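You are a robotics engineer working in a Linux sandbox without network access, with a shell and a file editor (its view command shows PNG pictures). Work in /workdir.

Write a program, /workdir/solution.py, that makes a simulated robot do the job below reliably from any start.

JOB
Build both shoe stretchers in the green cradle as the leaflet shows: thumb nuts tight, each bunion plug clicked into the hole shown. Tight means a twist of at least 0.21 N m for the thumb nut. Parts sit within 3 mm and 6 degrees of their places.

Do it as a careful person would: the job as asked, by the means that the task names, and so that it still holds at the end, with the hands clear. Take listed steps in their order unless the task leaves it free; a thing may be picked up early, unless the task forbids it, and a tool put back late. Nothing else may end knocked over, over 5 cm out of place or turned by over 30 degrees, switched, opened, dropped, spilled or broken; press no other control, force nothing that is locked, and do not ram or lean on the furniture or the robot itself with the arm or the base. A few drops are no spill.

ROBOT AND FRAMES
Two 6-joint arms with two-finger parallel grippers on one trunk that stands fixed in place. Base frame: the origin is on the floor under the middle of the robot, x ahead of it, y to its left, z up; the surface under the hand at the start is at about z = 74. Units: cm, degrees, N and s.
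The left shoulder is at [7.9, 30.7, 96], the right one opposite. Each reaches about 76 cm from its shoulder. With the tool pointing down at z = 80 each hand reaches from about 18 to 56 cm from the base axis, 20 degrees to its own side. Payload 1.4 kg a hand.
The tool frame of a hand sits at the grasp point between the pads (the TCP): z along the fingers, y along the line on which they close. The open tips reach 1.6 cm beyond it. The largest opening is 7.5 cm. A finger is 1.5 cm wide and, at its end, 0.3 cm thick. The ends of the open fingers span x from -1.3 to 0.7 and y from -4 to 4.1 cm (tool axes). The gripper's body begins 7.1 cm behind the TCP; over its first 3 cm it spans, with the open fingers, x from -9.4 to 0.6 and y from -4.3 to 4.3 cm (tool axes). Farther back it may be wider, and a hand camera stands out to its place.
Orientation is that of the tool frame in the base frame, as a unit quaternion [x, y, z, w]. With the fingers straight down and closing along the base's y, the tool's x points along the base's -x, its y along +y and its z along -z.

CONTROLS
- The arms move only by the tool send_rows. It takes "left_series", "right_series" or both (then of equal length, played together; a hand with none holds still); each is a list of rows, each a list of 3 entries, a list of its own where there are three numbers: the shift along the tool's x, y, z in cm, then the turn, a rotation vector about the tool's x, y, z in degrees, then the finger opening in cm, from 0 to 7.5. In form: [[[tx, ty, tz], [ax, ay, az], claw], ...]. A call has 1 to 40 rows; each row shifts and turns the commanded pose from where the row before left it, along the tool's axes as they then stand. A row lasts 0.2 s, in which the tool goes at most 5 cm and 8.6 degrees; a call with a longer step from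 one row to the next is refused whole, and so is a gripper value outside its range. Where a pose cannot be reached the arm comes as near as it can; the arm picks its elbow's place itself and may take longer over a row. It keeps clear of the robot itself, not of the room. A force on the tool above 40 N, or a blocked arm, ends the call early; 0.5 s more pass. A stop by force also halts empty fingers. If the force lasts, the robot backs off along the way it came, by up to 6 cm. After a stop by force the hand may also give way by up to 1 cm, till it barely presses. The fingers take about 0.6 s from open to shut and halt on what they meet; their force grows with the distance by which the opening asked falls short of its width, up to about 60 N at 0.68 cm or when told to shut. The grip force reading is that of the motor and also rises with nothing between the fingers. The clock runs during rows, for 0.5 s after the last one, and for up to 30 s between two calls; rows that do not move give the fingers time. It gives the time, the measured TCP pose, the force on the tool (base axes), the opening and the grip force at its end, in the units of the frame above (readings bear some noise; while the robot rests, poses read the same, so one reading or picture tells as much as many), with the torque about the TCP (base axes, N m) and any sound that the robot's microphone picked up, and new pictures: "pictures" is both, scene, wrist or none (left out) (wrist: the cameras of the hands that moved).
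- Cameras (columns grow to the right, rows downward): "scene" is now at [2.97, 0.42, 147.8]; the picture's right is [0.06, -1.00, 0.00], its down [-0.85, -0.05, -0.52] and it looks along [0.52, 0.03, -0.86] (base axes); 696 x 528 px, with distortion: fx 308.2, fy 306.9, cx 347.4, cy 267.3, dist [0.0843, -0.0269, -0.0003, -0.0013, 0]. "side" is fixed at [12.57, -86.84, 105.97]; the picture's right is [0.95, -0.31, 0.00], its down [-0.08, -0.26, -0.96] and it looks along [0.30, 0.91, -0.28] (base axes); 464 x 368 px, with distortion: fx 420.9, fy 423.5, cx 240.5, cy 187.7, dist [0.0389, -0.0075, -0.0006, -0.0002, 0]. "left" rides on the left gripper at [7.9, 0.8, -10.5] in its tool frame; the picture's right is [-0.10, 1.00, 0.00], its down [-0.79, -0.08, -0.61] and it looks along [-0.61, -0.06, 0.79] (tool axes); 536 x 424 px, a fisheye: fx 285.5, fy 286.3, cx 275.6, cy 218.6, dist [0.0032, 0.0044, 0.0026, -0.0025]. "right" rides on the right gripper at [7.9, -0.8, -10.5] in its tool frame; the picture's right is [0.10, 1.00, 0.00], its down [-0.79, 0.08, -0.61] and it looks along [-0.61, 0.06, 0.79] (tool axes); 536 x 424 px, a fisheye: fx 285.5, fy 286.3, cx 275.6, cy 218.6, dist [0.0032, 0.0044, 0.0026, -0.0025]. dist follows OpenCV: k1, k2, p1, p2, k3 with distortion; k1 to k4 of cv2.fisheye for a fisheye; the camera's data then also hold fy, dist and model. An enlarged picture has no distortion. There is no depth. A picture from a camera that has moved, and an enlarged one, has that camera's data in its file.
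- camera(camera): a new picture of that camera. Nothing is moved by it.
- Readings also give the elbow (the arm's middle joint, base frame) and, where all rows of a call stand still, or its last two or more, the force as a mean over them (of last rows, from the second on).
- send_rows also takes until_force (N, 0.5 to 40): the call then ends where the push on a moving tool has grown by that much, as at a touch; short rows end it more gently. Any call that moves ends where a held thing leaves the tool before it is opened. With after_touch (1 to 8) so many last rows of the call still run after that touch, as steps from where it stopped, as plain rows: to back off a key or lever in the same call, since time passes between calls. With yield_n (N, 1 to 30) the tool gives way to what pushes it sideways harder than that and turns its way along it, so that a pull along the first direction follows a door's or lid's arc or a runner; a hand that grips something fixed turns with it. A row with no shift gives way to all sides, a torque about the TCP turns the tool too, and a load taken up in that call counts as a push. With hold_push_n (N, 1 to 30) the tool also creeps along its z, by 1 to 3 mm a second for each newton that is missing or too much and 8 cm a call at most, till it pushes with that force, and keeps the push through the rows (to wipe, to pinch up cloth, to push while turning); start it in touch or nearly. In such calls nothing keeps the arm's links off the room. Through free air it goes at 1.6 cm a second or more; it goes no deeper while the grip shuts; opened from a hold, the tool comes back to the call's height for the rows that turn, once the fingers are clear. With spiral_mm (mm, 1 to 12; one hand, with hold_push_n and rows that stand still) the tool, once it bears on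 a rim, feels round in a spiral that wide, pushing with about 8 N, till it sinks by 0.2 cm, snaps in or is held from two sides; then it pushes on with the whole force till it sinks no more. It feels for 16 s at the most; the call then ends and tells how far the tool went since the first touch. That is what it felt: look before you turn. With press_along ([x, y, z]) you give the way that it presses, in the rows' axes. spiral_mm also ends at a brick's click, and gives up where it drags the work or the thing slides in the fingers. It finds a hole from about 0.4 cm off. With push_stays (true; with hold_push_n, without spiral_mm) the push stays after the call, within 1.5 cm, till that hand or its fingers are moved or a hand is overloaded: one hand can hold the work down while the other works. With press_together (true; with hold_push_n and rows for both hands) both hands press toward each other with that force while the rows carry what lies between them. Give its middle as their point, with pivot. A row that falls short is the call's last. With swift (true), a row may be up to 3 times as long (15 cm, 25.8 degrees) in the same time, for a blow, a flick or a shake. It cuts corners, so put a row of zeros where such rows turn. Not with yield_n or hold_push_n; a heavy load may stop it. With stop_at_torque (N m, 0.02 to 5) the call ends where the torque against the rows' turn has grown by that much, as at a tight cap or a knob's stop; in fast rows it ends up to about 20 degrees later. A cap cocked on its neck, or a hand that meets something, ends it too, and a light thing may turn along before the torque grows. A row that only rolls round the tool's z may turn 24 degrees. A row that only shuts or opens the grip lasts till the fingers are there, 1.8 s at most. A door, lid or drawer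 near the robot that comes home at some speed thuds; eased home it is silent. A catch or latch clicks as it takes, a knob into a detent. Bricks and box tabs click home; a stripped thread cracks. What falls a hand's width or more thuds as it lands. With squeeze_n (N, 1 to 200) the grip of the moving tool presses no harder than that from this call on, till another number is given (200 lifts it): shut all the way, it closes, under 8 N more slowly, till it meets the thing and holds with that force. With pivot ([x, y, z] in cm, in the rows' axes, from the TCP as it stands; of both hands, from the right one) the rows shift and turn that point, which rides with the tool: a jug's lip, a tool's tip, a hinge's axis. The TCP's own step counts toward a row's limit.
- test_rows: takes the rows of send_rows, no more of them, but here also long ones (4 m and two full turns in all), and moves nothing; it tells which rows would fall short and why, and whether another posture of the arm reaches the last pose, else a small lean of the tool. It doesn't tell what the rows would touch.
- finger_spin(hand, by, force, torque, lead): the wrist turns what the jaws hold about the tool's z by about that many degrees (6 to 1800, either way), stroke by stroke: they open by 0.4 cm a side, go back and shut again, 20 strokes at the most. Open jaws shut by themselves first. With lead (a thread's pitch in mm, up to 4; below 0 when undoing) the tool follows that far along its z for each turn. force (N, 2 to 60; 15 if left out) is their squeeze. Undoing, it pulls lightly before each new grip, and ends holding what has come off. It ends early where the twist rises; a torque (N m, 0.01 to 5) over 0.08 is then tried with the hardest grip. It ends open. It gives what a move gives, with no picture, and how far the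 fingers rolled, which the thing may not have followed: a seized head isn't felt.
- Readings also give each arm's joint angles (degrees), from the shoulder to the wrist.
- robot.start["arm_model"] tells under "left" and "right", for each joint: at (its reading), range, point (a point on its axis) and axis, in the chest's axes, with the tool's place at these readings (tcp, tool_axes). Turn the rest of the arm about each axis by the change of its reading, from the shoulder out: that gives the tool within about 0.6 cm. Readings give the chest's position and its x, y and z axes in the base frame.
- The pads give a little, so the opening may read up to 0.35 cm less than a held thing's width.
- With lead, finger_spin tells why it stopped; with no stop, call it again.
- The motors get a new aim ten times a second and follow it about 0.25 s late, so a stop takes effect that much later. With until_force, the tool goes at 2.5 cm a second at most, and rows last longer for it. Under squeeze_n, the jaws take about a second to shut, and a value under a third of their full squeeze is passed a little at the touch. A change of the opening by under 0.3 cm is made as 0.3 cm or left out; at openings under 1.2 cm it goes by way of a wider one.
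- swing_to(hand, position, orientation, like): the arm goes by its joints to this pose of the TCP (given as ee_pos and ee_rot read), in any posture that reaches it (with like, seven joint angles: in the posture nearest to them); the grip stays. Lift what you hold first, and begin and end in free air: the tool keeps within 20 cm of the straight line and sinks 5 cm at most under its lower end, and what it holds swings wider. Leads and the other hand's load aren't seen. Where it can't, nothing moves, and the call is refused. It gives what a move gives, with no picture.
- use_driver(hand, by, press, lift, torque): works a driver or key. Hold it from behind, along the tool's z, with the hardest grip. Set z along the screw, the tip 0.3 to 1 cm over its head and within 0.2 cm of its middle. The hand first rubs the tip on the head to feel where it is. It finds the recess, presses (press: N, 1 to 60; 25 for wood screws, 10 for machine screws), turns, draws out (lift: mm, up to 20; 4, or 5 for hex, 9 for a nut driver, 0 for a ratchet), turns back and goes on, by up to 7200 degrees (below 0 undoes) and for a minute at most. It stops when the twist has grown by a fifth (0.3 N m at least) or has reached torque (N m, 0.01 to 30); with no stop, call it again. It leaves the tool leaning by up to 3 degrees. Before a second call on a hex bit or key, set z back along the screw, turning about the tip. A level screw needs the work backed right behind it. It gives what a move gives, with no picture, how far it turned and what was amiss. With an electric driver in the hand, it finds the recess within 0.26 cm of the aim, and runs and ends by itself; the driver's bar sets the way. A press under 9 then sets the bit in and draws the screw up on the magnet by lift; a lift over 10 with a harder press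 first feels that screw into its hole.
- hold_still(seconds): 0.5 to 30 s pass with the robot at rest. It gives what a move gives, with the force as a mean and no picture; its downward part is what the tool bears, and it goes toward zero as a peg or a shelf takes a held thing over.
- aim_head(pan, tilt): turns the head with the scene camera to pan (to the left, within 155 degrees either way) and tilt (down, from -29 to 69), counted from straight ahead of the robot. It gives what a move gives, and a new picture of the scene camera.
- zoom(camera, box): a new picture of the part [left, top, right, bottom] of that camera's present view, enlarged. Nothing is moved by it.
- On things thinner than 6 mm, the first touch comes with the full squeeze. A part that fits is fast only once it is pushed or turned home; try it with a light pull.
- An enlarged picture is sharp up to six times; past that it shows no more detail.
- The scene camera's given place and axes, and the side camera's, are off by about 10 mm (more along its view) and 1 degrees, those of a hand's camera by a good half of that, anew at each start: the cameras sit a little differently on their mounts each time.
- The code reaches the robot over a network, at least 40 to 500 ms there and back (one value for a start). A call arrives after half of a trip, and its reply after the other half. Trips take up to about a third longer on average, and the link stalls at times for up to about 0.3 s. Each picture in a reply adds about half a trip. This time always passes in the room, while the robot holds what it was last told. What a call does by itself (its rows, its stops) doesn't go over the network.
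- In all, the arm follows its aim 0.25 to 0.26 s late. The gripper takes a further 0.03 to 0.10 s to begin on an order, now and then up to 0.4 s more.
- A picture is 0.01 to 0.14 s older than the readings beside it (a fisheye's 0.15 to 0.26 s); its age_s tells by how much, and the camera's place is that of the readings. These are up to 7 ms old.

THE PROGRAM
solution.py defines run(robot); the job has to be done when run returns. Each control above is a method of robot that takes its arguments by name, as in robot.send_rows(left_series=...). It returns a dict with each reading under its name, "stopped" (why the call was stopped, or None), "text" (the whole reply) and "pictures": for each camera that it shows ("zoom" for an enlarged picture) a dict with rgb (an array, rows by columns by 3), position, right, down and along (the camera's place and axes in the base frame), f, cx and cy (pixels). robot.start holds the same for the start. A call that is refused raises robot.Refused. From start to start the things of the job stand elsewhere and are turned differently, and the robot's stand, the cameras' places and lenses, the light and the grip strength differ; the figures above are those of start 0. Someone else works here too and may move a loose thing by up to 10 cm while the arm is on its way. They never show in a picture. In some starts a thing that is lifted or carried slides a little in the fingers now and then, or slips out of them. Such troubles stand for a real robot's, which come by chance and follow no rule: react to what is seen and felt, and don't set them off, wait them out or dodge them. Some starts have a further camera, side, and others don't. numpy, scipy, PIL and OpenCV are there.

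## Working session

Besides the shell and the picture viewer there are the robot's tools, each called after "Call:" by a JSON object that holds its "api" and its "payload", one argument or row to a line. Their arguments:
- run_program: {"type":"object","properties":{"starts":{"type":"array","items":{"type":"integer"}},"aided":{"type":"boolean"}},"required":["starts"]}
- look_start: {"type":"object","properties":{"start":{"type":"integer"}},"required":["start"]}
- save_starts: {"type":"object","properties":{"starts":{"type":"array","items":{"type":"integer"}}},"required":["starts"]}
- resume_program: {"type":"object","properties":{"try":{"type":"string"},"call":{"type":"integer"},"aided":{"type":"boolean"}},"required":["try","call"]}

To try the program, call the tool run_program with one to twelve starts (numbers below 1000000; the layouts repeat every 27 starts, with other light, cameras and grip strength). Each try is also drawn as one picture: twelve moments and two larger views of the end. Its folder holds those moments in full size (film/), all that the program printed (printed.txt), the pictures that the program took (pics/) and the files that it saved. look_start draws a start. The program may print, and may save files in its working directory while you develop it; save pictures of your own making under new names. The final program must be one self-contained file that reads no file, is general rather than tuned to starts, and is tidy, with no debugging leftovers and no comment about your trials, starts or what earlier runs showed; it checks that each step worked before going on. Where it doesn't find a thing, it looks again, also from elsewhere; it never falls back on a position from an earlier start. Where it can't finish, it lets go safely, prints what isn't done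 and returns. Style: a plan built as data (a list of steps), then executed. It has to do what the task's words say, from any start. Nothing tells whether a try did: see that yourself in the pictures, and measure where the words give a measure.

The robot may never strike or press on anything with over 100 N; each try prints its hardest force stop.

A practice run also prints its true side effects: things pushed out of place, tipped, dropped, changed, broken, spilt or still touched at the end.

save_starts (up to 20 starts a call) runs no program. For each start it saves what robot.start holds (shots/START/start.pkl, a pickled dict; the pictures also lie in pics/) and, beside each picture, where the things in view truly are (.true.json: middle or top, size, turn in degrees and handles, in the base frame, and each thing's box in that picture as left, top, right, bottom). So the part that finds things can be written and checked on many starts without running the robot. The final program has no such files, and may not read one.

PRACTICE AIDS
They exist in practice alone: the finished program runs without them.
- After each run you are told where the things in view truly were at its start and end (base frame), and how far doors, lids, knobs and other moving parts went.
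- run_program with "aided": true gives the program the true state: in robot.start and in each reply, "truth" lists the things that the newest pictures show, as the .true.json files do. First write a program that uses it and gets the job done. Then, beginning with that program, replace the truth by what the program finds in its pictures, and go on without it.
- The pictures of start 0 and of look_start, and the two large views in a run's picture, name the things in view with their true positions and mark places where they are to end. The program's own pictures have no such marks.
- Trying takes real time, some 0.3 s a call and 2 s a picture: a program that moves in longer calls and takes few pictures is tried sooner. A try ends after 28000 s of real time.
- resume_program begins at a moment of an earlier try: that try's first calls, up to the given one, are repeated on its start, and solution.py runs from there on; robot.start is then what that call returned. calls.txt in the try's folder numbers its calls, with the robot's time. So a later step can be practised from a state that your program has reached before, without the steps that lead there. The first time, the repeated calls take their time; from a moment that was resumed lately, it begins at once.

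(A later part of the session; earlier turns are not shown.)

```bash
cd /workdir && cat p/30_vision.py p/50_kinds.py
```

```text
# ---------------------------------------------------------------------------------- vision

# How an outline of each material shows: weights on the step, from outside to inside, of
# log(R/G), log(G/B) and log brightness, and on the size of the brightness step whatever its sign.
CONTRAST = {
    'green': (-4, 0, 0, 0), 'board': (0, 5, 0, 0), 'metal': (2.5, -5, 0, 1), 'pin': (2, -4, 0, 1.5),
    'rod': (2, -3, 0, 0), 'cedar': (4, 0, 0, 0.5), 'beech': (2, 2, 0, 2.5), 'rack': (4, 0, -1, 0.5),
    'blue': (-1.2, -1.2, 0, 0), 'black': (0, -1, -1.3, 0), 'brass': (1, 2.5, 0, 0.3), 'hole': (0, 0, -2, 0),
    'rail': (0, 0, 0, 2.5), 'crease': (0, 0, 0, 2.5), 'finger': (0, 0, -1.3, 0),
}
PIXEL_NOISE = 2.
Outline = namedtuple('Outline', 'points pixels normals materials')


def tones(rgb):
    f = np.log(rgb + 8)
    return np.stack([f[..., 0] - f[..., 1], f[..., 1] - f[..., 2], f.mean(-1)], -1)


def sample(image, pixels):
    pixels = pixels.astype(np.float32)
    return cv2.remap(image, pixels[..., 0], pixels[..., 1], cv2.INTER_LINEAR, borderMode=cv2.BORDER_REPLICATE)


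class Body:
    """A shape at a pose that is known within a covariance."""

    def __init__(self, shape, T, cov=None, grow=-0.02):
        self.shape, self.T, self.cov, self.grow = shape, T, cov, grow
        self.match, self.shown = 0., 0


class View:
    """A picture, the pose of its camera and the parts of the hand that are in it."""

    def __init__(self, picture, to_bench=np.eye(4), scale=1.):
        u, _, v = np.linalg.svd(np.array([picture['right'], picture['down'], picture['along']], float).T)
        self.T = to_bench @ pose(u @ v, picture['position'])
        self.focal = np.array([picture['f'], picture.get('fy', picture['f'])]) * scale
        self.centre = (np.array([picture['cx'], picture['cy']]) + 0.5) * scale - 0.5
        self.model, self.dist = picture.get('model'), picture.get('dist')
        rgb = cv2.resize(np.asarray(picture['rgb'], np.float32), None, fx=scale, fy=scale, interpolation=cv2.INTER_AREA)
        self.rgb = cv2.GaussianBlur(rgb, (0, 0), 0.6)
        self.hand = []

    def project(self, points):
        P = (points - self.T[:3, 3]) @ self.T[:3, :3]
        x, y, z, k = P[..., 0], P[..., 1], P[..., 2], self.dist
        if self.model == 'fisheye':
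            r = np.hypot(x, y) + 1e-9
            t = np.minimum(np.arctan2(r, z), 1.7)
            s = t * t
            scale = t * (1 + s * (k[0] + s * (k[1] + s * (k[2] + s * k[3])))) / r
            return np.stack([x * scale, y * scale], -1) * self.focal + self.centre
        x, y = x / np.maximum(z, 0.1), y / np.maximum(z, 0.1)
        if self.model == 'radial':
            s = np.minimum(x * x + y * y, 2.2)
            g = 1 + s * (k[0] + s * (k[1] + s * k[4]))
            x, y = (x * g + 2 * k[2] * x * y + k[3] * (s + 2 * x * x), y * g + k[2] * (s + 2 * y * y) + 2 * k[3] * x * y)
        return np.stack([x, y], -1) * self.focal + self.centre

    def inside(self, pixels):
        ok = ((pixels > 3) & (pixels < np.array(self.rgb.shape[1::-1]) - 4)).all(-1)
        return ok & (np.linalg.norm(pixels - self.centre, axis=-1) < 285) if self.model == 'fisheye' else ok

    def box(self, points):
        """The least part of the picture that holds these points and has the picture's proportions."""
        pixels, size = self.project(points), np.array(self.rgb.shape[1::-1], float)
        low, high = np.clip(pixels.min(0), 0, size), np.clip(pixels.max(0), 0, size)
        half = size * np.clip(((high - low) / size).max(), 0.2, 0.7) / 2
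        middle = np.clip((low + high) / 2, half, size - half)
        return [int(v) for v in np.r_[middle - half, middle + half]]

    def clear(self, points, bodies):
        """Which points are hidden neither by the bodies nor by the hand."""
        ok = np.ones(len(points), bool)
        for body in [*self.hand, *bodies]:
            N = inverse(body.T)
            ok[ok] = ~body.shape.hides(apply(N, self.T[:3, 3]), apply(N, points[ok]), body.grow)
        return ok

    def outline(self, body):
        """The edge points of a body that face the camera, a few pixels apart."""
        s, R = body.shape, body.T[:3, :3]
        rays = apply(inverse(body.T), self.T[:3, 3]) - s.points
        front1, front2 = np.einsum('ij,ij->i', rays, s.face1) > 0, np.einsum('ij,ij->i', rays, s.face2) > 0
        rim = (front1 != front2) | s.flat
        i = np.flatnonzero(np.where(s.flat, front1, rim | (front1 & front2 & s.sharp)))
        points = apply(body.T, s.points[i])
        pixels = self.project(points)
        along = self.project(points + s.tangents[i] @ R.T) - pixels
        ok = self.inside(pixels)
        run = np.cumsum(ok * np.minimum((1 + s.flat[i]) * np.linalg.norm(along, axis=1) / 3, 1))
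        ok &= np.diff(np.floor(run), prepend=0) > 0
        i, points, pixels, along = i[ok], points[ok], pixels[ok], along[ok]
        normals = unit(np.c_[-along[:, 1], along[:, 0]])
        normals[((self.project(points + 0.01 * s.outward[i] @ R.T) - pixels) * normals).sum(1) < 0] *= -1
        return Outline(points, pixels, normals, np.where(rim[i], s.material[i], 'crease'))

    def edges(self, line, reach):
        """Along each normal of an outline: the offsets of the likeliest edges and how well they suit."""
        steps = np.arange(-reach - 3, reach + 4)
        rays = line.pixels[:, None] + steps[:, None] * line.normals[:, None]
        aside = (line.normals[:, ::-1] * [-1, 1])[:, None]
        profile = sum(sample(self.rgb, rays + k * aside) for k in (-1, 0, 1)) / 3
        slope = np.linalg.norm(profile[:, 2:] - profile[:, :-2], axis=2)
        before, here, after = slope[:, 1:-3], slope[:, 2:-2], slope[:, 3:-1]
        F = tones(profile)
        step = (F[:, :-6] + F[:, 1:-5] - F[:, 5:-1] - F[:, 6:]) / 2
        weights = np.array([CONTRAST[m] for m in line.materials])
        suit = (step * weights[:, None, :3]).sum(2) + np.abs(step[..., 2]) * weights[:, 3:]
        suit = np.where((here > before) & (here >= after), np.clip(suit - 0.1, 0, 1) * here / (here + 8), 0)
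        offsets = steps[3:-3] + 0.5 * (after - before) / np.maximum(2 * here - before - after, 1e-6)
        best = np.argsort(-suit, 1)[:, :4]
        return np.take_along_axis(offsets, best, 1), np.take_along_axis(suit, best, 1)

    def gradient(self, line):
        """How far each point moves along its normal, in pixels, for a shift along each bench axis."""
        return np.stack([((self.project(line.points + 1e-3 * e) - line.pixels) * line.normals).sum(1) * 1e3
                         for e in (X, Y, Z)], 1)


def search(J, offsets, suit, reach):
    """The parameters, each of unit spread, that lay the most outline points on edges."""
    pick = RANDOM.permutation(len(J))[:250]
    J, offsets, suit = J[pick], offsets[pick], suit[pick]
    grid, n = np.arange(-reach - 1, reach + 1.1, 0.5), J.shape[1]
    mean, best, spread = np.zeros(n), np.zeros(n), np.eye(n)
    for width in np.geomspace(max(reach / 6, 1.2), 1, 6):
        table = (suit[:, None] * np.exp(-0.5 * ((grid[:, None] - offsets[:, None]) / width) ** 2)).max(2)
        table[:, [0, -1]] = 0
        tries = np.vstack([best, mean + RANDOM.standard_normal((600, n)) @ spread.T])
        at = np.clip(np.round((tries @ J.T + reach + 1) * 2), 0, len(grid) - 1).astype(int)
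        score = table[np.arange(len(J)), at].sum(1) * 60 / max(len(J), 60) - 0.25 * (tries ** 2).sum(1)
        top = tries[np.argsort(-score)[:25]]
        best, mean = top[0], (top.mean(0) + top[0]) / 2
        spread = np.linalg.cholesky(1.5 * np.cov(top.T) + 1e-3 * np.eye(n))
    return best


def root(cov):
    values, vectors = np.linalg.eigh(cov)
    return vectors * np.sqrt(np.maximum(values, 0))


def align(views, bodies, others=(), eye=None, held=None):
    """Moves the bodies, within their covariances, till their outlines lie on the edges in the views.

    The others only hide things. The eye is a body that carries the camera, the hand and the held
    body along; it is moved as well. Sets each body's cov, match (0 to 1) and shown (points in view).
    """
    movers = [b for b in (*bodies, eye) if b is not None and b.cov is not None]
    blocks = {b: slice(6 * i, 6 * i + 6) for i, b in enumerate(movers)}
    priors = {b: (b.T, root(b.cov)) for b in movers}
    riders = [(r, inverse(eye.T) @ r.T) for v in views for r in (v, *v.hand, held) if r] if eye else []
    z = np.zeros(6 * len(movers))

    def place():
        for b, (T, spread) in priors.items():
            b.T = nudge(T, spread @ z[blocks[b]])
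        for rider, T in riders:
            rider.T = nudge(eye.T @ T, priors[held][1] @ z[blocks[held]]) if rider is held else eye.T @ T

    def measure(chosen, span):
        rows = []
        for view in views:
            lines = [view.outline(b) for b in chosen]
            ok = view.clear(np.vstack([line.points for line in lines]), [*bodies, *others])
            for b, line, keep in zip(chosen, lines, np.split(ok, np.cumsum([len(line.points) for line in lines]))):
                if keep.sum() >= 4:
                    line = Outline(*[column[keep] for column in line])
                    g, J = view.gradient(line), np.zeros((keep.sum(), len(z)))
                    for mover, sign in ((b, 1), (None if b is held else eye, -1)):
                        if mover in blocks:
                            lever = np.cross(line.points - mover.T[:3, 3], g)
                            J[:, blocks[mover]] = sign * np.c_[g, lever] @ priors[mover][1]
                    rows.append((b, view, line, J))
        if not rows:
            return None
        J = np.vstack([row[3] for row in rows])
        reach = 4 if span is None else int(np.clip(3 * np.percentile(np.linalg.norm(J[:, span], axis=1), 80) + 2, 4, 50))
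        offsets, suit = map(np.vstack, zip(*[view.edges(line, reach) for _, view, line, _ in rows]))
        return J, offsets, suit, reach, np.concatenate([[bodies.index(row[0])] * len(row[3]) for row in rows])

    vague = [b for b in bodies if b.cov is not None and b.cov[0, 0] + b.cov[1, 1] > 0.12 ** 2]
    for mover in [eye] * (eye is not None) + vague:
        chosen = [b for b in bodies if b is not held and b not in vague] if mover is eye else [mover]
        for scale in (1., 0.3):
            seen = measure(chosen, blocks[mover]) if chosen else None
            if seen is None or seen[3] <= 4:
                break
            J, offsets, suit, reach, _ = seen
            z[blocks[mover]] += scale * search(scale * J[:, blocks[mover]], offsets, suit, reach)
            place()
            if reach < 12:
                break
    info, weight, owner = np.eye(len(z)), np.zeros(0), np.zeros(0)
    for widths in ((2.5, 2, 1.5, 1.2), (1.2, 1, 1, 1)):
        seen = measure(bodies, None)
        if seen is None:
            break
        J, offsets, suit, _, owner = seen
        dz = np.zeros(len(z))
        for width in widths:
            votes = suit * np.exp(-0.5 * ((offsets - (J @ dz)[:, None]) / width) ** 2)
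            total = votes.sum(1)
            aim, weight = (votes * offsets).sum(1) / (total + 1e-12), total / (total + 0.15)
            info = J.T @ (J * weight[:, None]) / PIXEL_NOISE ** 2 + np.eye(len(z))
            dz = np.linalg.solve(info, J.T @ (weight * aim) / PIXEL_NOISE ** 2 - z)
        z += dz
        place()
    posterior = np.linalg.inv(info)
    for b, (_, spread) in priors.items():
        b.cov = spread @ posterior[blocks[b], blocks[b]] @ spread.T
    for i, b in enumerate(bodies):
        b.shown = int((owner == i).sum())
        b.match = weight[owner == i].mean() if b.shown else 0.


# ---------------------------------------------------------------------------------- the parts and the hand

def hand_points():
    """Points on the left hand: place in the tool frame, side of the finger that carries it (or 0), and coarseness."""
    rings, rows = np.array(FINGER_RINGS), []
    for z in (1.58, 1.45, 1., 0.5, 0., -0.5, -1.05, -1.8, -2.7, -3.6, -4.2, -4.8, -5.8):
        x0, x1, y0, y1 = [np.interp(-z, -rings[:, 0], rings[:, k]) for k in range(1, 5)]
        x0, x1, coarse = x0 - 0.17, x1 + 0.15, int(z < -1.1)
        xs = np.linspace(x0, x1, int((x1 - x0) / (0.5 + 0.7 * coarse)) + 2)
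        rows += [(x, side * y, z, side, coarse) for side in (1, -1) for x, y in [(x0, y0), (x1, y0), *zip(xs, [y1] * len(xs))]]
    rim = [(x, y) for x in np.linspace(-9, 0.5, 7) for y in np.linspace(-4.4, 4.4, 7) if x in (-9, 0.5) or abs(y) > 4]
    rows += [(x, y, z, 0, 2) for x, y in rim for z in (-6.6, -8.8)]
    rows += [(-4.4 + 3 * np.cos(a), 3 * np.sin(a), z, 0, 2) for a in np.arange(8) * np.pi / 4 for z in (-11, -14, -17, -20)]
    rows += [(x, 0.08 * x, -11.7, 0, 2) for x in np.arange(0, 8, 1.)]
    rows += [(x, y, z, 0, 2) for x, z in ((7.2, -11.3), (8.85, -10.), (10.2, -11.75), (8.5, -13.)) for y in (-0.2, 0.9, 2.)]
    rows = np.array(rows)
    return rows[:, :3], rows[:, 3:4] * Y / 2, rows[:, 4].astype(int)


def hand(opening, side=1):
    """The points of the left or the right hand in its tool frame, for any array of openings."""
    mirror = np.stack(np.broadcast_arrays(1, side, 1), -1)[..., None, :]
    return (HAND + HAND_SPREAD * np.asarray(opening)[..., None, None]) * mirror


HAND, HAND_SPREAD, HAND_GRAIN = hand_points()
PADS = [((0., 0, 0.7), 0.), ((0.15, 0, 1.15), 0.4), ((0.3, 0, 1.3), 1.), ((0.5, 0, 1.42), 6.5)]     # points to grip with, and their cost
Grip = namedtuple('Grip', 'tool middle width opening cost')


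class Kind:
    """One sort of part: its shape and colour, and how it can lie, be held and be put in.

    rests: the part's directions that can point up, the usual one first; stages: those to put it down on.
    holds: middle of the grip, closing axis, width, finger clearance and cost. The fingers may come from
    any side around the closing axis. seats: the points that must meet their counterparts; gap: how high
    over its place the part stays if they miss; slide: how high over it the hand may leave it to slide home.
    A round part is the same all round its z axis.
    """

    def __init__(self, name, shape, colour, rests, stages, holds, squeeze, seats, gap, anchor=None, round=False, slide=0.):
        self.name, self.shape, self.colour, self.squeeze, self.round = name, shape, colour, squeeze, round
        self.seats, self.gap, self.slide = np.array(seats, float), gap, slide
        self.least_shown = 15 * shape.radius ** 0.7     # so many points of the outline it takes to judge a match
        self.rests, self.stages = [[pointing(unit(np.array(up, float))) for up in ups] for ups in (rests, stages)]
        self.anchor = shape.middle if anchor is None else np.array(anchor)
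        self.hull = shape.points[np.unique(np.round(shape.points / 0.8), axis=0, return_index=True)[1]]
        self.grips = []
        for middle, axis, width, room, cost in holds:
            y = np.array(axis, float)
            start = unit(np.cross(np.cross(y, -Z), y)) if abs(y[2]) < 0.9 else X
            for sign in (1,) if round and abs(y[2]) < 0.9 else (1, -1):
                for z in turn(np.arange(0, 360, 5)[:, None] * DEG * y) @ start:
                    for pad, shallow in PADS[:2 + 2 * round]:
                        tool = pose(np.c_[np.cross(sign * y, z), sign * y, z], middle) @ pose(p=-np.array(pad))
                        gaps = shape.distance(apply(tool, hand(width + 0.4)))
                        if gaps[HAND_GRAIN == 2].min() > 0.4 and (width > 0.6 or gaps.min() > 0.1):
                            self.grips.append(Grip(tool, np.array(middle), width, min(width + 2 * room, 7.5), cost + shallow))
        self.tools = np.array([g.tool for g in self.grips])

    def height(self, R):
        """How high the part's origin is over flat ground when it is turned by R."""
        return -(self.shape.corners @ R[2]).min()

    def alike(self, T, step=15):
        """All poses that cannot be told from T; a round part's first one has its y axis level."""
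        if not self.round:
            return T[None]
        level = T @ pose(turn(np.arctan2(T[2, 1], T[2, 0]) * Z))
        return level @ pose(spins(step))

    def nearest(self, T, U):
        """Of the poses that cannot be told from T, the one that is turned most like U."""
        M = T[:3, :3].T @ U[:3, :3]
        return T @ pose(turn(np.arctan2(M[1, 0] - M[0, 1], M[0, 0] + M[1, 1]) * Z)) if self.round else T


def tilts(*degrees):
    return [(np.sin(a * DEG), 0, np.cos(a * DEG)) for a in degrees]


def toe_kind(side, wood):
    holds = [((x, -0.015 * side, 1.5), Y, 3.57, 0.45, cost) for x, cost in ((-0.4, 0.), (1.2, 0.5))]
    holds.append(((-4.6, -0.15 * side, 2.5), Y, 3.32, 0.5, 2.))
    holds.append(((0.2, -0.4 * side, 1.34), Z, 2.68, 0.7, 2.))
    return Kind(f"{'left' if side > 0 else 'right'} {wood} toe half", toe_shape(side, wood), wood,
                [Z, Y, -Y, (-0.1, 0, -1), X], [Z, X], holds, 40,
                [(TOE_HOLES[i][0], -HOLE_LINE * side, 0) for i in (1, 3)], 3.2, slide=0.6)


def heel_kind(wood):
    holds = [((0.8, 0, 1.4), Y, 5.39, 0.8, 0.), ((0.05, 0, 1.4), X, 6.3, 0.6, 1.), ((0.9, 0, 1.4), Z, 2.8, 0.7, 2.)]
    return Kind(f'{wood} heel block', heel_shape(wood), wood, [Z, -Z, Y, -Y, -X], [Z, Y, -Y, -X], holds, 40,
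                [(0, 0, 0), (2.1, 0, 0)], 4.2)


def plug_kind(name, r, colour, rests):
    holds = [((0, 0, 0.5), Y, 2 * r, 0.55, 0.), ((0, 0, 0.8), Y, 2 * r, 0.55, 0.2), ((0, 0, 0.3), Z, 2.2, 0.6, 3.),
             ((0, 0, -0.75), Y, 0.52, 0.9, 12.)]
    return Kind(name, plug_shape(r, colour), colour, rests, tilts(90, 120), holds, 25, [(0, 0, -0.8)], 0.8, (0, 0, 0.62), True, 0.15)


SPINDLE = Kind('spindle', spindle_shape(), 'black', [Z, (0, 1, 0.3), (0, -1, 0.3), (0.14, 0, -1)], [Z],
               [((x, 0, 1.4), Y, 0.66, 1., cost) for x, cost in ((-1., 0.), (-3., 1.5), (1., 1.5))], 60,
               [(-8.45, 0, 0), (8., 0, 0)], 0.55, (-14, 0, 1.4))
TOES = {(wood, side): toe_kind(side, wood) for wood in ('beech', 'cedar') for side in (1, -1)}
HEELS = {wood: heel_kind(wood) for wood in ('beech', 'cedar')}
NUT = Kind('thumb nut', nut_shape(), 'brass', tilts(0, 41, 90, 180), [Z, X],
           [((0, 0, 0.2), Y, 2.78, 0.6, 0.), ((0, 0, 0), Z, 1.8, 0.6, 2.)], 30, [(0, 0, -0.9)], 1.4, (0, 0, 0.27), True, 0.5)
SMALL_PLUG = plug_kind('small bunion plug', 0.8, 'blue', tilts(90, 0, 52, 152, 180))
LARGE_PLUG = plug_kind('large bunion plug', 1.15, 'black', tilts(0, 39, 90, 160, 180))
```

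```bash
cd /workdir && cat p/40_arm.py
```

```text
# ---------------------------------------------------------------------------------- arms

JOINTS = [0, 1, 3, 4, 5, 6]
PLAY = np.array([0.22, 0.09, 0.07, 0.06, 0.09, 0.09]) * DEG      # half the backlash of each joint
FRICTION = np.array([0.27, 0.65, 0.55, 0.45, 0.4, 0.4]) * DEG    # how far each joint trails its aim
SCATTER = np.array([0.1, 0.3, 0.3, 0.17, 0.13, 0.12]) * DEG      # how far off it ends a small move
STIFFNESS = np.array([8000, 8000, 8000, 1000, 1000, 1000])       # N cm for each radian
# Spreads of the errors of an arm: its foot, joint zeros, sag, joint scales, backlash, the links,
# the camera's mount, and what is left over near one posture, at the joints and at the tool.
FLAWS = np.r_[[1.] * 3, [1. * DEG] * 3, [1.7 * DEG] * 6, [0.5 * DEG] * 6, [0.6 * DEG] * 6, [0.05 * DEG] * 6,
              [0.15 * DEG] * 15, [0.5] * 3, [0.5 * DEG] * 3, [0.07 * DEG] * 6, [0.05] * 3, [0.12 * DEG] * 3]


class Chain:
    """The geometry of one arm, as its motors count it."""

    def __init__(self, model, chest):
        self.q0, self.limits = np.array(model['at'])[JOINTS] * DEG, np.array(model['range'])[JOINTS] * DEG
        self.points = apply(chest, np.array(model['point'])[JOINTS])
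        self.axes = unit(np.array(model['axis'])[JOINTS]) @ chest[:3, :3].T
        u, _, v = np.linalg.svd(np.array(model['tool_axes']).T)
        self.T0 = chest @ pose(u @ v, model['tcp'])
        foot, shoulder, elbow, wrist, across, roll = self.points
        crossing = roll + self.axes[5] * ((across - roll) @ self.axes[5])
        self.crossing = apply(inverse(self.T0), crossing)
        self.shoulder = np.hypot(*(shoulder - foot)[:2]), shoulder[2]
        self.links = np.linalg.norm(elbow - shoulder), np.linalg.norm(wrist - elbow)
        self.wrist = np.linalg.norm(crossing - wrist)
        self.zero, self.signs = np.zeros(6), np.ones(6)
        self.signs = np.sign(self.solve(self.forward(self.q0 + 0.01)[0]) - self.solve(self.T0))
        self.zero = self.q0 - self.solve(self.T0)

    def forward(self, q):
        """The tool's pose, its Jacobian and the frames of the links, each with its origin on its joint."""
        T, links = np.eye(4), []
        for R, point in zip(turn(self.axes * (q - self.q0)[:, None]), self.points):
            T = T @ pose(R, point - R @ point)
            links.append(pose(T[:3, :3], apply(T, point)))
        links, T = np.array(links), T @ self.T0
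        axes = (links[:, :3, :3] @ self.axes[..., None])[..., 0]
        return T, np.vstack([np.cross(axes, T[:3, 3] - links[:, :3, 3]).T, axes.T]), links

    def solve(self, T):
        """Joint angles for any array of poses; the elbow comes out straight where they are too far."""
        x, a = T[..., :3, 0], T[..., :3, 2]
        W = T[..., :3, :3] @ self.crossing + T[..., :3, 3]
        dx, dy = W[..., 0] - self.points[0, 0], W[..., 1] - self.points[0, 1]
        bearing = np.arctan2(dy, dx)
        c, s = np.cos(bearing), np.sin(bearing)
        pitch = np.arctan2(a[..., 0] * c + a[..., 1] * s, -a[..., 2])
        cp, sp = np.cos(pitch), np.sin(pitch)
        ahead = np.stack([c * cp, s * cp, sp], -1)
        roll = np.arctan2((x * np.cross(a, ahead)).sum(-1), -(x * ahead).sum(-1))
        r = np.hypot(dx, dy) - self.shoulder[0] - self.wrist * sp
        h = W[..., 2] - self.shoulder[1] + self.wrist * cp
        upper, lower = self.links
        bend = np.arccos(np.clip((r * r + h * h - upper ** 2 - lower ** 2) / (2 * upper * lower), -1, 1))
        rise = np.arctan2(h, r) + np.arctan2(lower * np.sin(bend), upper + lower * np.cos(bend))
        side = np.arcsin(np.clip(a[..., 1] * c - a[..., 0] * s, -1, 1))
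        return np.stack([-bearing, -rise, bend, rise - bend - pitch, side, roll], -1) * self.signs + self.zero

    def slack(self, q):
        """How well, in degrees, the joints keep from their ends and the elbow from being straight."""
        ends = np.minimum(q - self.limits[:, 0], self.limits[:, 1] - q).min(-1) / DEG
        return np.min([2 * ends + 24, 8 * ends - 14, (q[..., 2] - self.zero[2]) / DEG], 0)


class Arm:
    """One arm. It learns from pictures where its tool truly is, and leads its joints against their friction."""

    def __init__(self, robot, name):
        self.robot, self.name, self.side, self.to_bench = robot, name, 1 if name == 'left' else -1, np.eye(4)
        self.chain = self.geometry()
        self.flaws, self.cov = np.zeros(len(FLAWS)), np.diag(FLAWS ** 2)
        self.q, self.play = self.chain.q0, np.zeros(6)
        self.bias, self.friction = np.zeros(6), FRICTION.copy()
        self.aim = self.commanded = self.held = None
        self.claw, self.snaps = 7.5, 0
        self.read(robot.start)
        self.camera = inverse(self.read_pose) @ View(robot.start['pictures'][name]).T
        self.mount, self.mount_cov, self.seeming = np.eye(4), doubt(0.45, 0.45, 0.5, 0.5), np.eye(4)

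    def geometry(self):
        start = self.robot.start
        chest = pose(np.array(start['chest axes']).T, start['chest position'])
        return Chain(start['arm_model'][self.name], self.to_bench @ chest)

    def refer_to(self, to_bench):
        self.to_bench, self.aim = to_bench, None
        self.chain = self.geometry()

    def read(self, reply, path=()):
        """Takes over the readings of a reply; the path tells from which side each joint came."""
        self.reply, self.width = reply, reply[self.name + '_gripper_width']
        R = Rotation.from_quat(reply[self.name + '_ee_rot']).as_matrix()
        self.read_pose = self.to_bench @ pose(R, reply[self.name + '_ee_pos'])
        q = np.array(reply[self.name + '_joint angles'])[JOINTS] * DEG
        T, J, _ = self.chain.forward(q)
        weights = np.r_[[0.04 * DEG / 0.015] * 3, [1.] * 3] ** 2
        q = q + np.linalg.solve(J.T @ (J * weights[:, None]) + np.eye(6), J.T @ (weights * between(T, self.read_pose)))
        steps = np.diff([self.q, *path, q], axis=0)
        if len(path):
            steps = np.vstack([steps[:-2], steps[-2:].sum(0)]) if len(path) == 1 else steps[:-1]
        for step in steps:
            self.play = np.clip(self.play - step / PLAY, -1, 1)
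        moved = np.linalg.norm(q - self.q)
        keep = np.r_[np.ones(len(FLAWS) - 12), [np.exp(-moved / (3 * DEG))] * 6, [np.exp(-moved / (25 * DEG))] * 6]
        self.flaws = self.flaws * keep
        self.cov = self.cov * np.outer(keep, keep) + np.diag((1 - keep ** 2) * FLAWS ** 2)
        self.q = q

    def model(self, q, play):
        """The true pose of the tool at these motor angles, its Jacobian, and how the flaws bear on it."""
        T, J, links = self.chain.forward(q)
        T = T @ self.mount
        lever = np.cross(T[:3, 3] - 10 * T[:3, 2] - links[:, :3, 3], -Z) / 30
        tilts = [carry(L[:3, 3], T[:3, 3])[:, 3:] @ L[:3, :3] for L in links[:5]]
        effect = np.hstack([carry(links[0, :3, 3], T[:3, 3]), J, J * (lever * J[3:].T).sum(1), J * (q - self.chain.q0),
                            J * play, *tilts, np.kron(np.eye(2), T[:3, :3]), J, np.eye(6)])
        return nudge(T, effect @ self.flaws + J @ (PLAY * play)), J, effect

    def tool(self):
        return self.model(self.q, self.play)[0]

    def tool_cov(self):
        effect = self.model(self.q, self.play)[2]
        return effect @ self.cov @ effect.T

    def learn(self, T, cov):
        """Takes in that the tool was seen at T, within cov."""
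        expected, _, effect = self.model(self.q, self.play)
        prior = effect @ self.cov @ effect.T
        gain = self.cov @ effect.T @ np.linalg.inv(prior)
        self.cov = self.cov - gain @ (prior - cov) @ gain.T
        for _ in range(3):
            self.flaws = self.flaws + gain @ between(self.tool(), T)

    def rough_joints(self, tools):
        """Nearly the joint angles for an array of true tool poses."""
        foot, tip = shift(*self.chain.points[0]), self.mount @ nudge(np.eye(4), self.flaws[-18:-12])
        return self.chain.solve(foot @ inverse(nudge(foot, self.flaws[:6])) @ tools @ inverse(tip)) - self.flaws[6:12]

    def joints(self, T, play=np.zeros(6)):
        """The motor angles that bring the tool truly to T."""
        q = self.rough_joints(T)
        for _ in range(10):
            if self.chain.slack(q) < -20:
                break
            now, J, _ = self.model(q, play)
            step = np.linalg.solve(J, between(now, T))
            q = q + step * min(1, 0.2 / (np.abs(step).max() + 1e-9))
            if np.abs(step).max() < 1e-4 and self.chain.slack(q) > 0:
                return q
        raise Trouble(f'the {self.name} arm does not reach that far')

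    def reset(self):
        """Sets the commanded pose afresh to where the arm stands, which takes any push off it."""
        self.aim = self.q + self.bias
        self.commanded = self.chain.forward(self.aim)[0]
        T = inverse(self.to_bench) @ self.commanded
        self.read(self.robot.swing_to(hand=self.name, position=T[:3, 3].tolist(), like=np.insert(self.aim / DEG, 2, 0).tolist(),
                                      orientation=Rotation.from_matrix(T[:3, :3]).as_quat().tolist()))

    def send(self, aims, claw=None, path=(), **options):
        """Commands these motor angles, one for each row. Returns why the call was stopped, if it was."""
        self.claw = self.claw if claw is None else float(np.clip(claw, 0, 7.5))
        rows = []
        for aim in aims:
            first, goal = self.aim, self.chain.forward(aim)[0]
            step = between(self.commanded, goal)
            parts = int(max(np.linalg.norm(step[:3]) / 4.5, np.linalg.norm(step[3:]) / (8 * DEG))) + 1
            for k in range(1, parts + 1):
                after = goal if k == parts else self.chain.forward(first + (aim - first) * k / parts)[0]
                row = inverse(self.commanded) @ after
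                slide, twist = np.round([row[:3, 3], rotvec(row[:3, :3]) / DEG], 2)     # as finely as the robot takes them
                rows.append([slide.tolist(), twist.tolist(), self.claw])
                self.commanded = self.commanded @ pose(turn(twist * DEG), slide)
            self.aim = aim
        self.aim = None
        for k in range(0, len(rows), 40):
            reply = self.robot.send_rows(**{self.name + '_series': rows[k:k + 40]}, **options)
            self.snaps += 'snap' in reply['text']
            if reply['stopped']:
                self.read(reply)
                return reply['stopped']
        self.aim = aims[-1]
        self.read(reply, path)

    def follow(self, path, claw=None, free=True):
        """Takes the links through these joint angles, each motor leading by its friction and backlash.

        From a move through free air the arm also learns how much lead it needs.
        """
        if self.aim is None:
            self.reset()
        before, last, aims = self.q, self.q + PLAY * self.play, []
        way, aim = np.zeros(6), self.aim
        for q in path:
            moving = np.abs(q - last) > 0.04 * DEG
            way, last = np.where(moving, np.sign(q - last), way), np.where(moving, q, last)
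            aim = np.where(way != 0, q + self.bias + way * (self.friction + PLAY), aim)
            aims.append(aim)
        stopped = self.send([*aims, aim], claw, path)
        if stopped:
            raise Trouble(f'the {self.name} arm stopped: {stopped}')
        if free and np.abs(self.aim - self.q - self.bias).max() > 2.4 * DEG:
            self.aim = None
        if not free or self.aim is None:
            return
        surprise = np.clip(self.aim - self.q - self.bias - way * self.friction, -DEG, DEG) * np.abs(way)
        stuck = (self.q - before) * way < 0.03 * DEG if len(path) == 1 else np.zeros(6, bool)
        surprise = np.where(stuck, way * np.maximum(surprise * way, 0.2 * DEG), surprise)
        self.bias = np.clip(self.bias + 0.35 * surprise, -2.5 * DEG, 2.5 * DEG)
        self.friction = np.clip(self.friction + 0.25 * surprise * way, 0.5 * FRICTION, 2 * FRICTION)

    def line(self, A, B, step=1.5):
        """Joint angles along the straight way from one tool pose to another."""
        twist = between(A, B)
        count = int(max(np.linalg.norm(twist[:3]) / step, np.linalg.norm(twist[3:]) / (6 * DEG))) + 1
        return [self.joints(nudge(A, twist * k / count)) for k in range(1, count + 1)]

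    def move(self, T, claw=None, step=1.5, free=True):
        self.follow(self.line(self.tool(), T, step), claw, free)

    def settle(self, T, seats, height):
        """Holds the hand so far over T that sinking brings the seats, points in the tool frame, exactly there.

        Each joint that moves adds its own scatter, so only those are moved that are worth it. The joints
        of the wrist stick on small steps, so they take a run-up, from the side that lifts the seats.
        """
        subsets = [np.flatnonzero([k >> j & 1 for j in range(6)]) for k in range(1, 64)]
        for tried in range(10):
            now, J, _ = self.model(self.q, self.play)
            maps = [carry(now[:3, 3], seat)[:3] for seat in apply(now, seats)]
            rise = np.mean(maps, 0)[2]
            landed = np.eye(6) - np.outer(J[:, 1], rise) / (rise @ J[:, 1])
            W = np.vstack([*[m[:2] @ landed / (0.055 * len(maps) ** 0.5) for m in maps],
                           landed[3:] / ([[1.6], [1.6], [1 + 5 * T[2, 2] ** 2]] * np.array(DEG)), rise / 0.4])
            miss, A = W @ between(now, T), W @ J
            miss[-1] += height / 0.4
            if miss @ miss < 1.2 + 0.15 * tried:
                return
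            noise, options = (A ** 2).sum(0) * SCATTER ** 2, []
            for some in subsets:
                step = np.zeros(6)
                step[some] = np.linalg.solve(A[:, some].T @ A[:, some] + np.eye(len(some)) / (4 * DEG) ** 2, A[:, some].T @ miss)
                step[np.abs(step) < 0.045 * DEG] = 0
                if step.any():
                    options.append((((miss - A @ step) ** 2).sum() + 0.6 * noise[step != 0].sum(), step))
            if options:
                step = min(options, key=lambda option: option[0])[1]
                goal = self.q + PLAY * self.play + step
                run_up = np.where((step != 0) & (np.arange(6) > 2), np.sign(rise @ J) * 2.2 * DEG, 0)
                self.follow([goal + run_up] * 2 * int(run_up.any()) + [goal])

    def sink(self, depth, point):
        """Lowers a point of the tool frame by turning the shoulder alone, so that no other joint adds its scatter."""
        now, J, _ = self.model(self.q, self.play)
        rate = carry(now[:3, 3], apply(now, point))[2] @ J[:, 1]
        steps = np.linspace(0, -depth / rate, int(depth / 0.2) + 2)[1:]
        self.follow([self.q + PLAY * self.play + step * np.eye(6)[1] for step in steps], free=False)

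    def push(self, force, point):
        """Bears straight down for a moment at a point of the tool frame.

        Each motor leads by just the torque that this takes, so that the hand neither slides nor turns.
        """
        if self.aim is None:
            self.reset()
        now, J, _ = self.model(self.q, self.play)
        lead = -force * carry(now[:3, 3], apply(now, point))[2] @ J / STIFFNESS
        return self.send([self.aim + share * lead for share in (0.15, 0.3, 0.5, 0.7, 0.85, 1, 1, 1, 0.7, 0.4, 0.15, 0, 0)])

    def bear(self, force):
        """Bears down by the robot's own force control, which pushes harder than the motors' lead but less straight."""
        if self.aim is None:
            self.reset()
        self.send([self.aim] * 15, hold_push_n=force, press_along=(-self.tool()[2, :3]).tolist())
        self.aim = None

    def grip(self, claw, squeeze=None, wait=1):
        """Opens or shuts the fingers while the arm stays where it is."""
        if self.aim is None:
            self.reset()
        self.send([self.aim] * wait, claw, **({'squeeze_n': squeeze} if squeeze else {}))

    def picture(self, box=None):
        """A view from the hand's camera, posed by the arm's model."""
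        if box:
            return self.pose_view(View(self.robot.zoom(camera=self.name, box=box)['pictures']['zoom'], scale=0.5))
        return self.pose_view(View(self.robot.camera(camera=self.name)['pictures'][self.name]))

    def fingers(self, tool):
        return [Body(shape, tool @ shift(0, side * self.width / 2, 0)) for side, shape in FINGERS.items()]

    def pose_view(self, view):
        tool = self.tool()
        view.T = tool @ inverse(self.mount) @ self.camera
        view.hand = [*self.fingers(tool @ self.seeming), Body(PALM, tool @ self.seeming)]
        for body in view.hand:
            body.grow = 0.12
        return view

    def find_mount(self, view):
        """Works out how the camera sits on the hand from where the fingers are in a view just taken."""
        view.T, view.hand = inverse(self.mount) @ self.camera, []
        eye = Body(None, view.T, self.mount_cov)
        align([view], self.fingers(np.eye(4)), eye=eye)
        self.mount, self.mount_cov = self.camera @ inverse(eye.T), eye.cov + doubt(0.03, 0.03, 0.05, 0.05)
        self.pose_view(view)

    def lengthen(self, by):
        """Takes in that the fingers reach so much farther than they seem to, along the camera's line of sight."""
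        sight = FINGERTIPS - (inverse(self.mount) @ self.camera)[:3, 3]
        step = pose(p=sight * by / sight[2] + 0.1 * X)
        self.mount, self.seeming = self.mount @ step, inverse(step)
```

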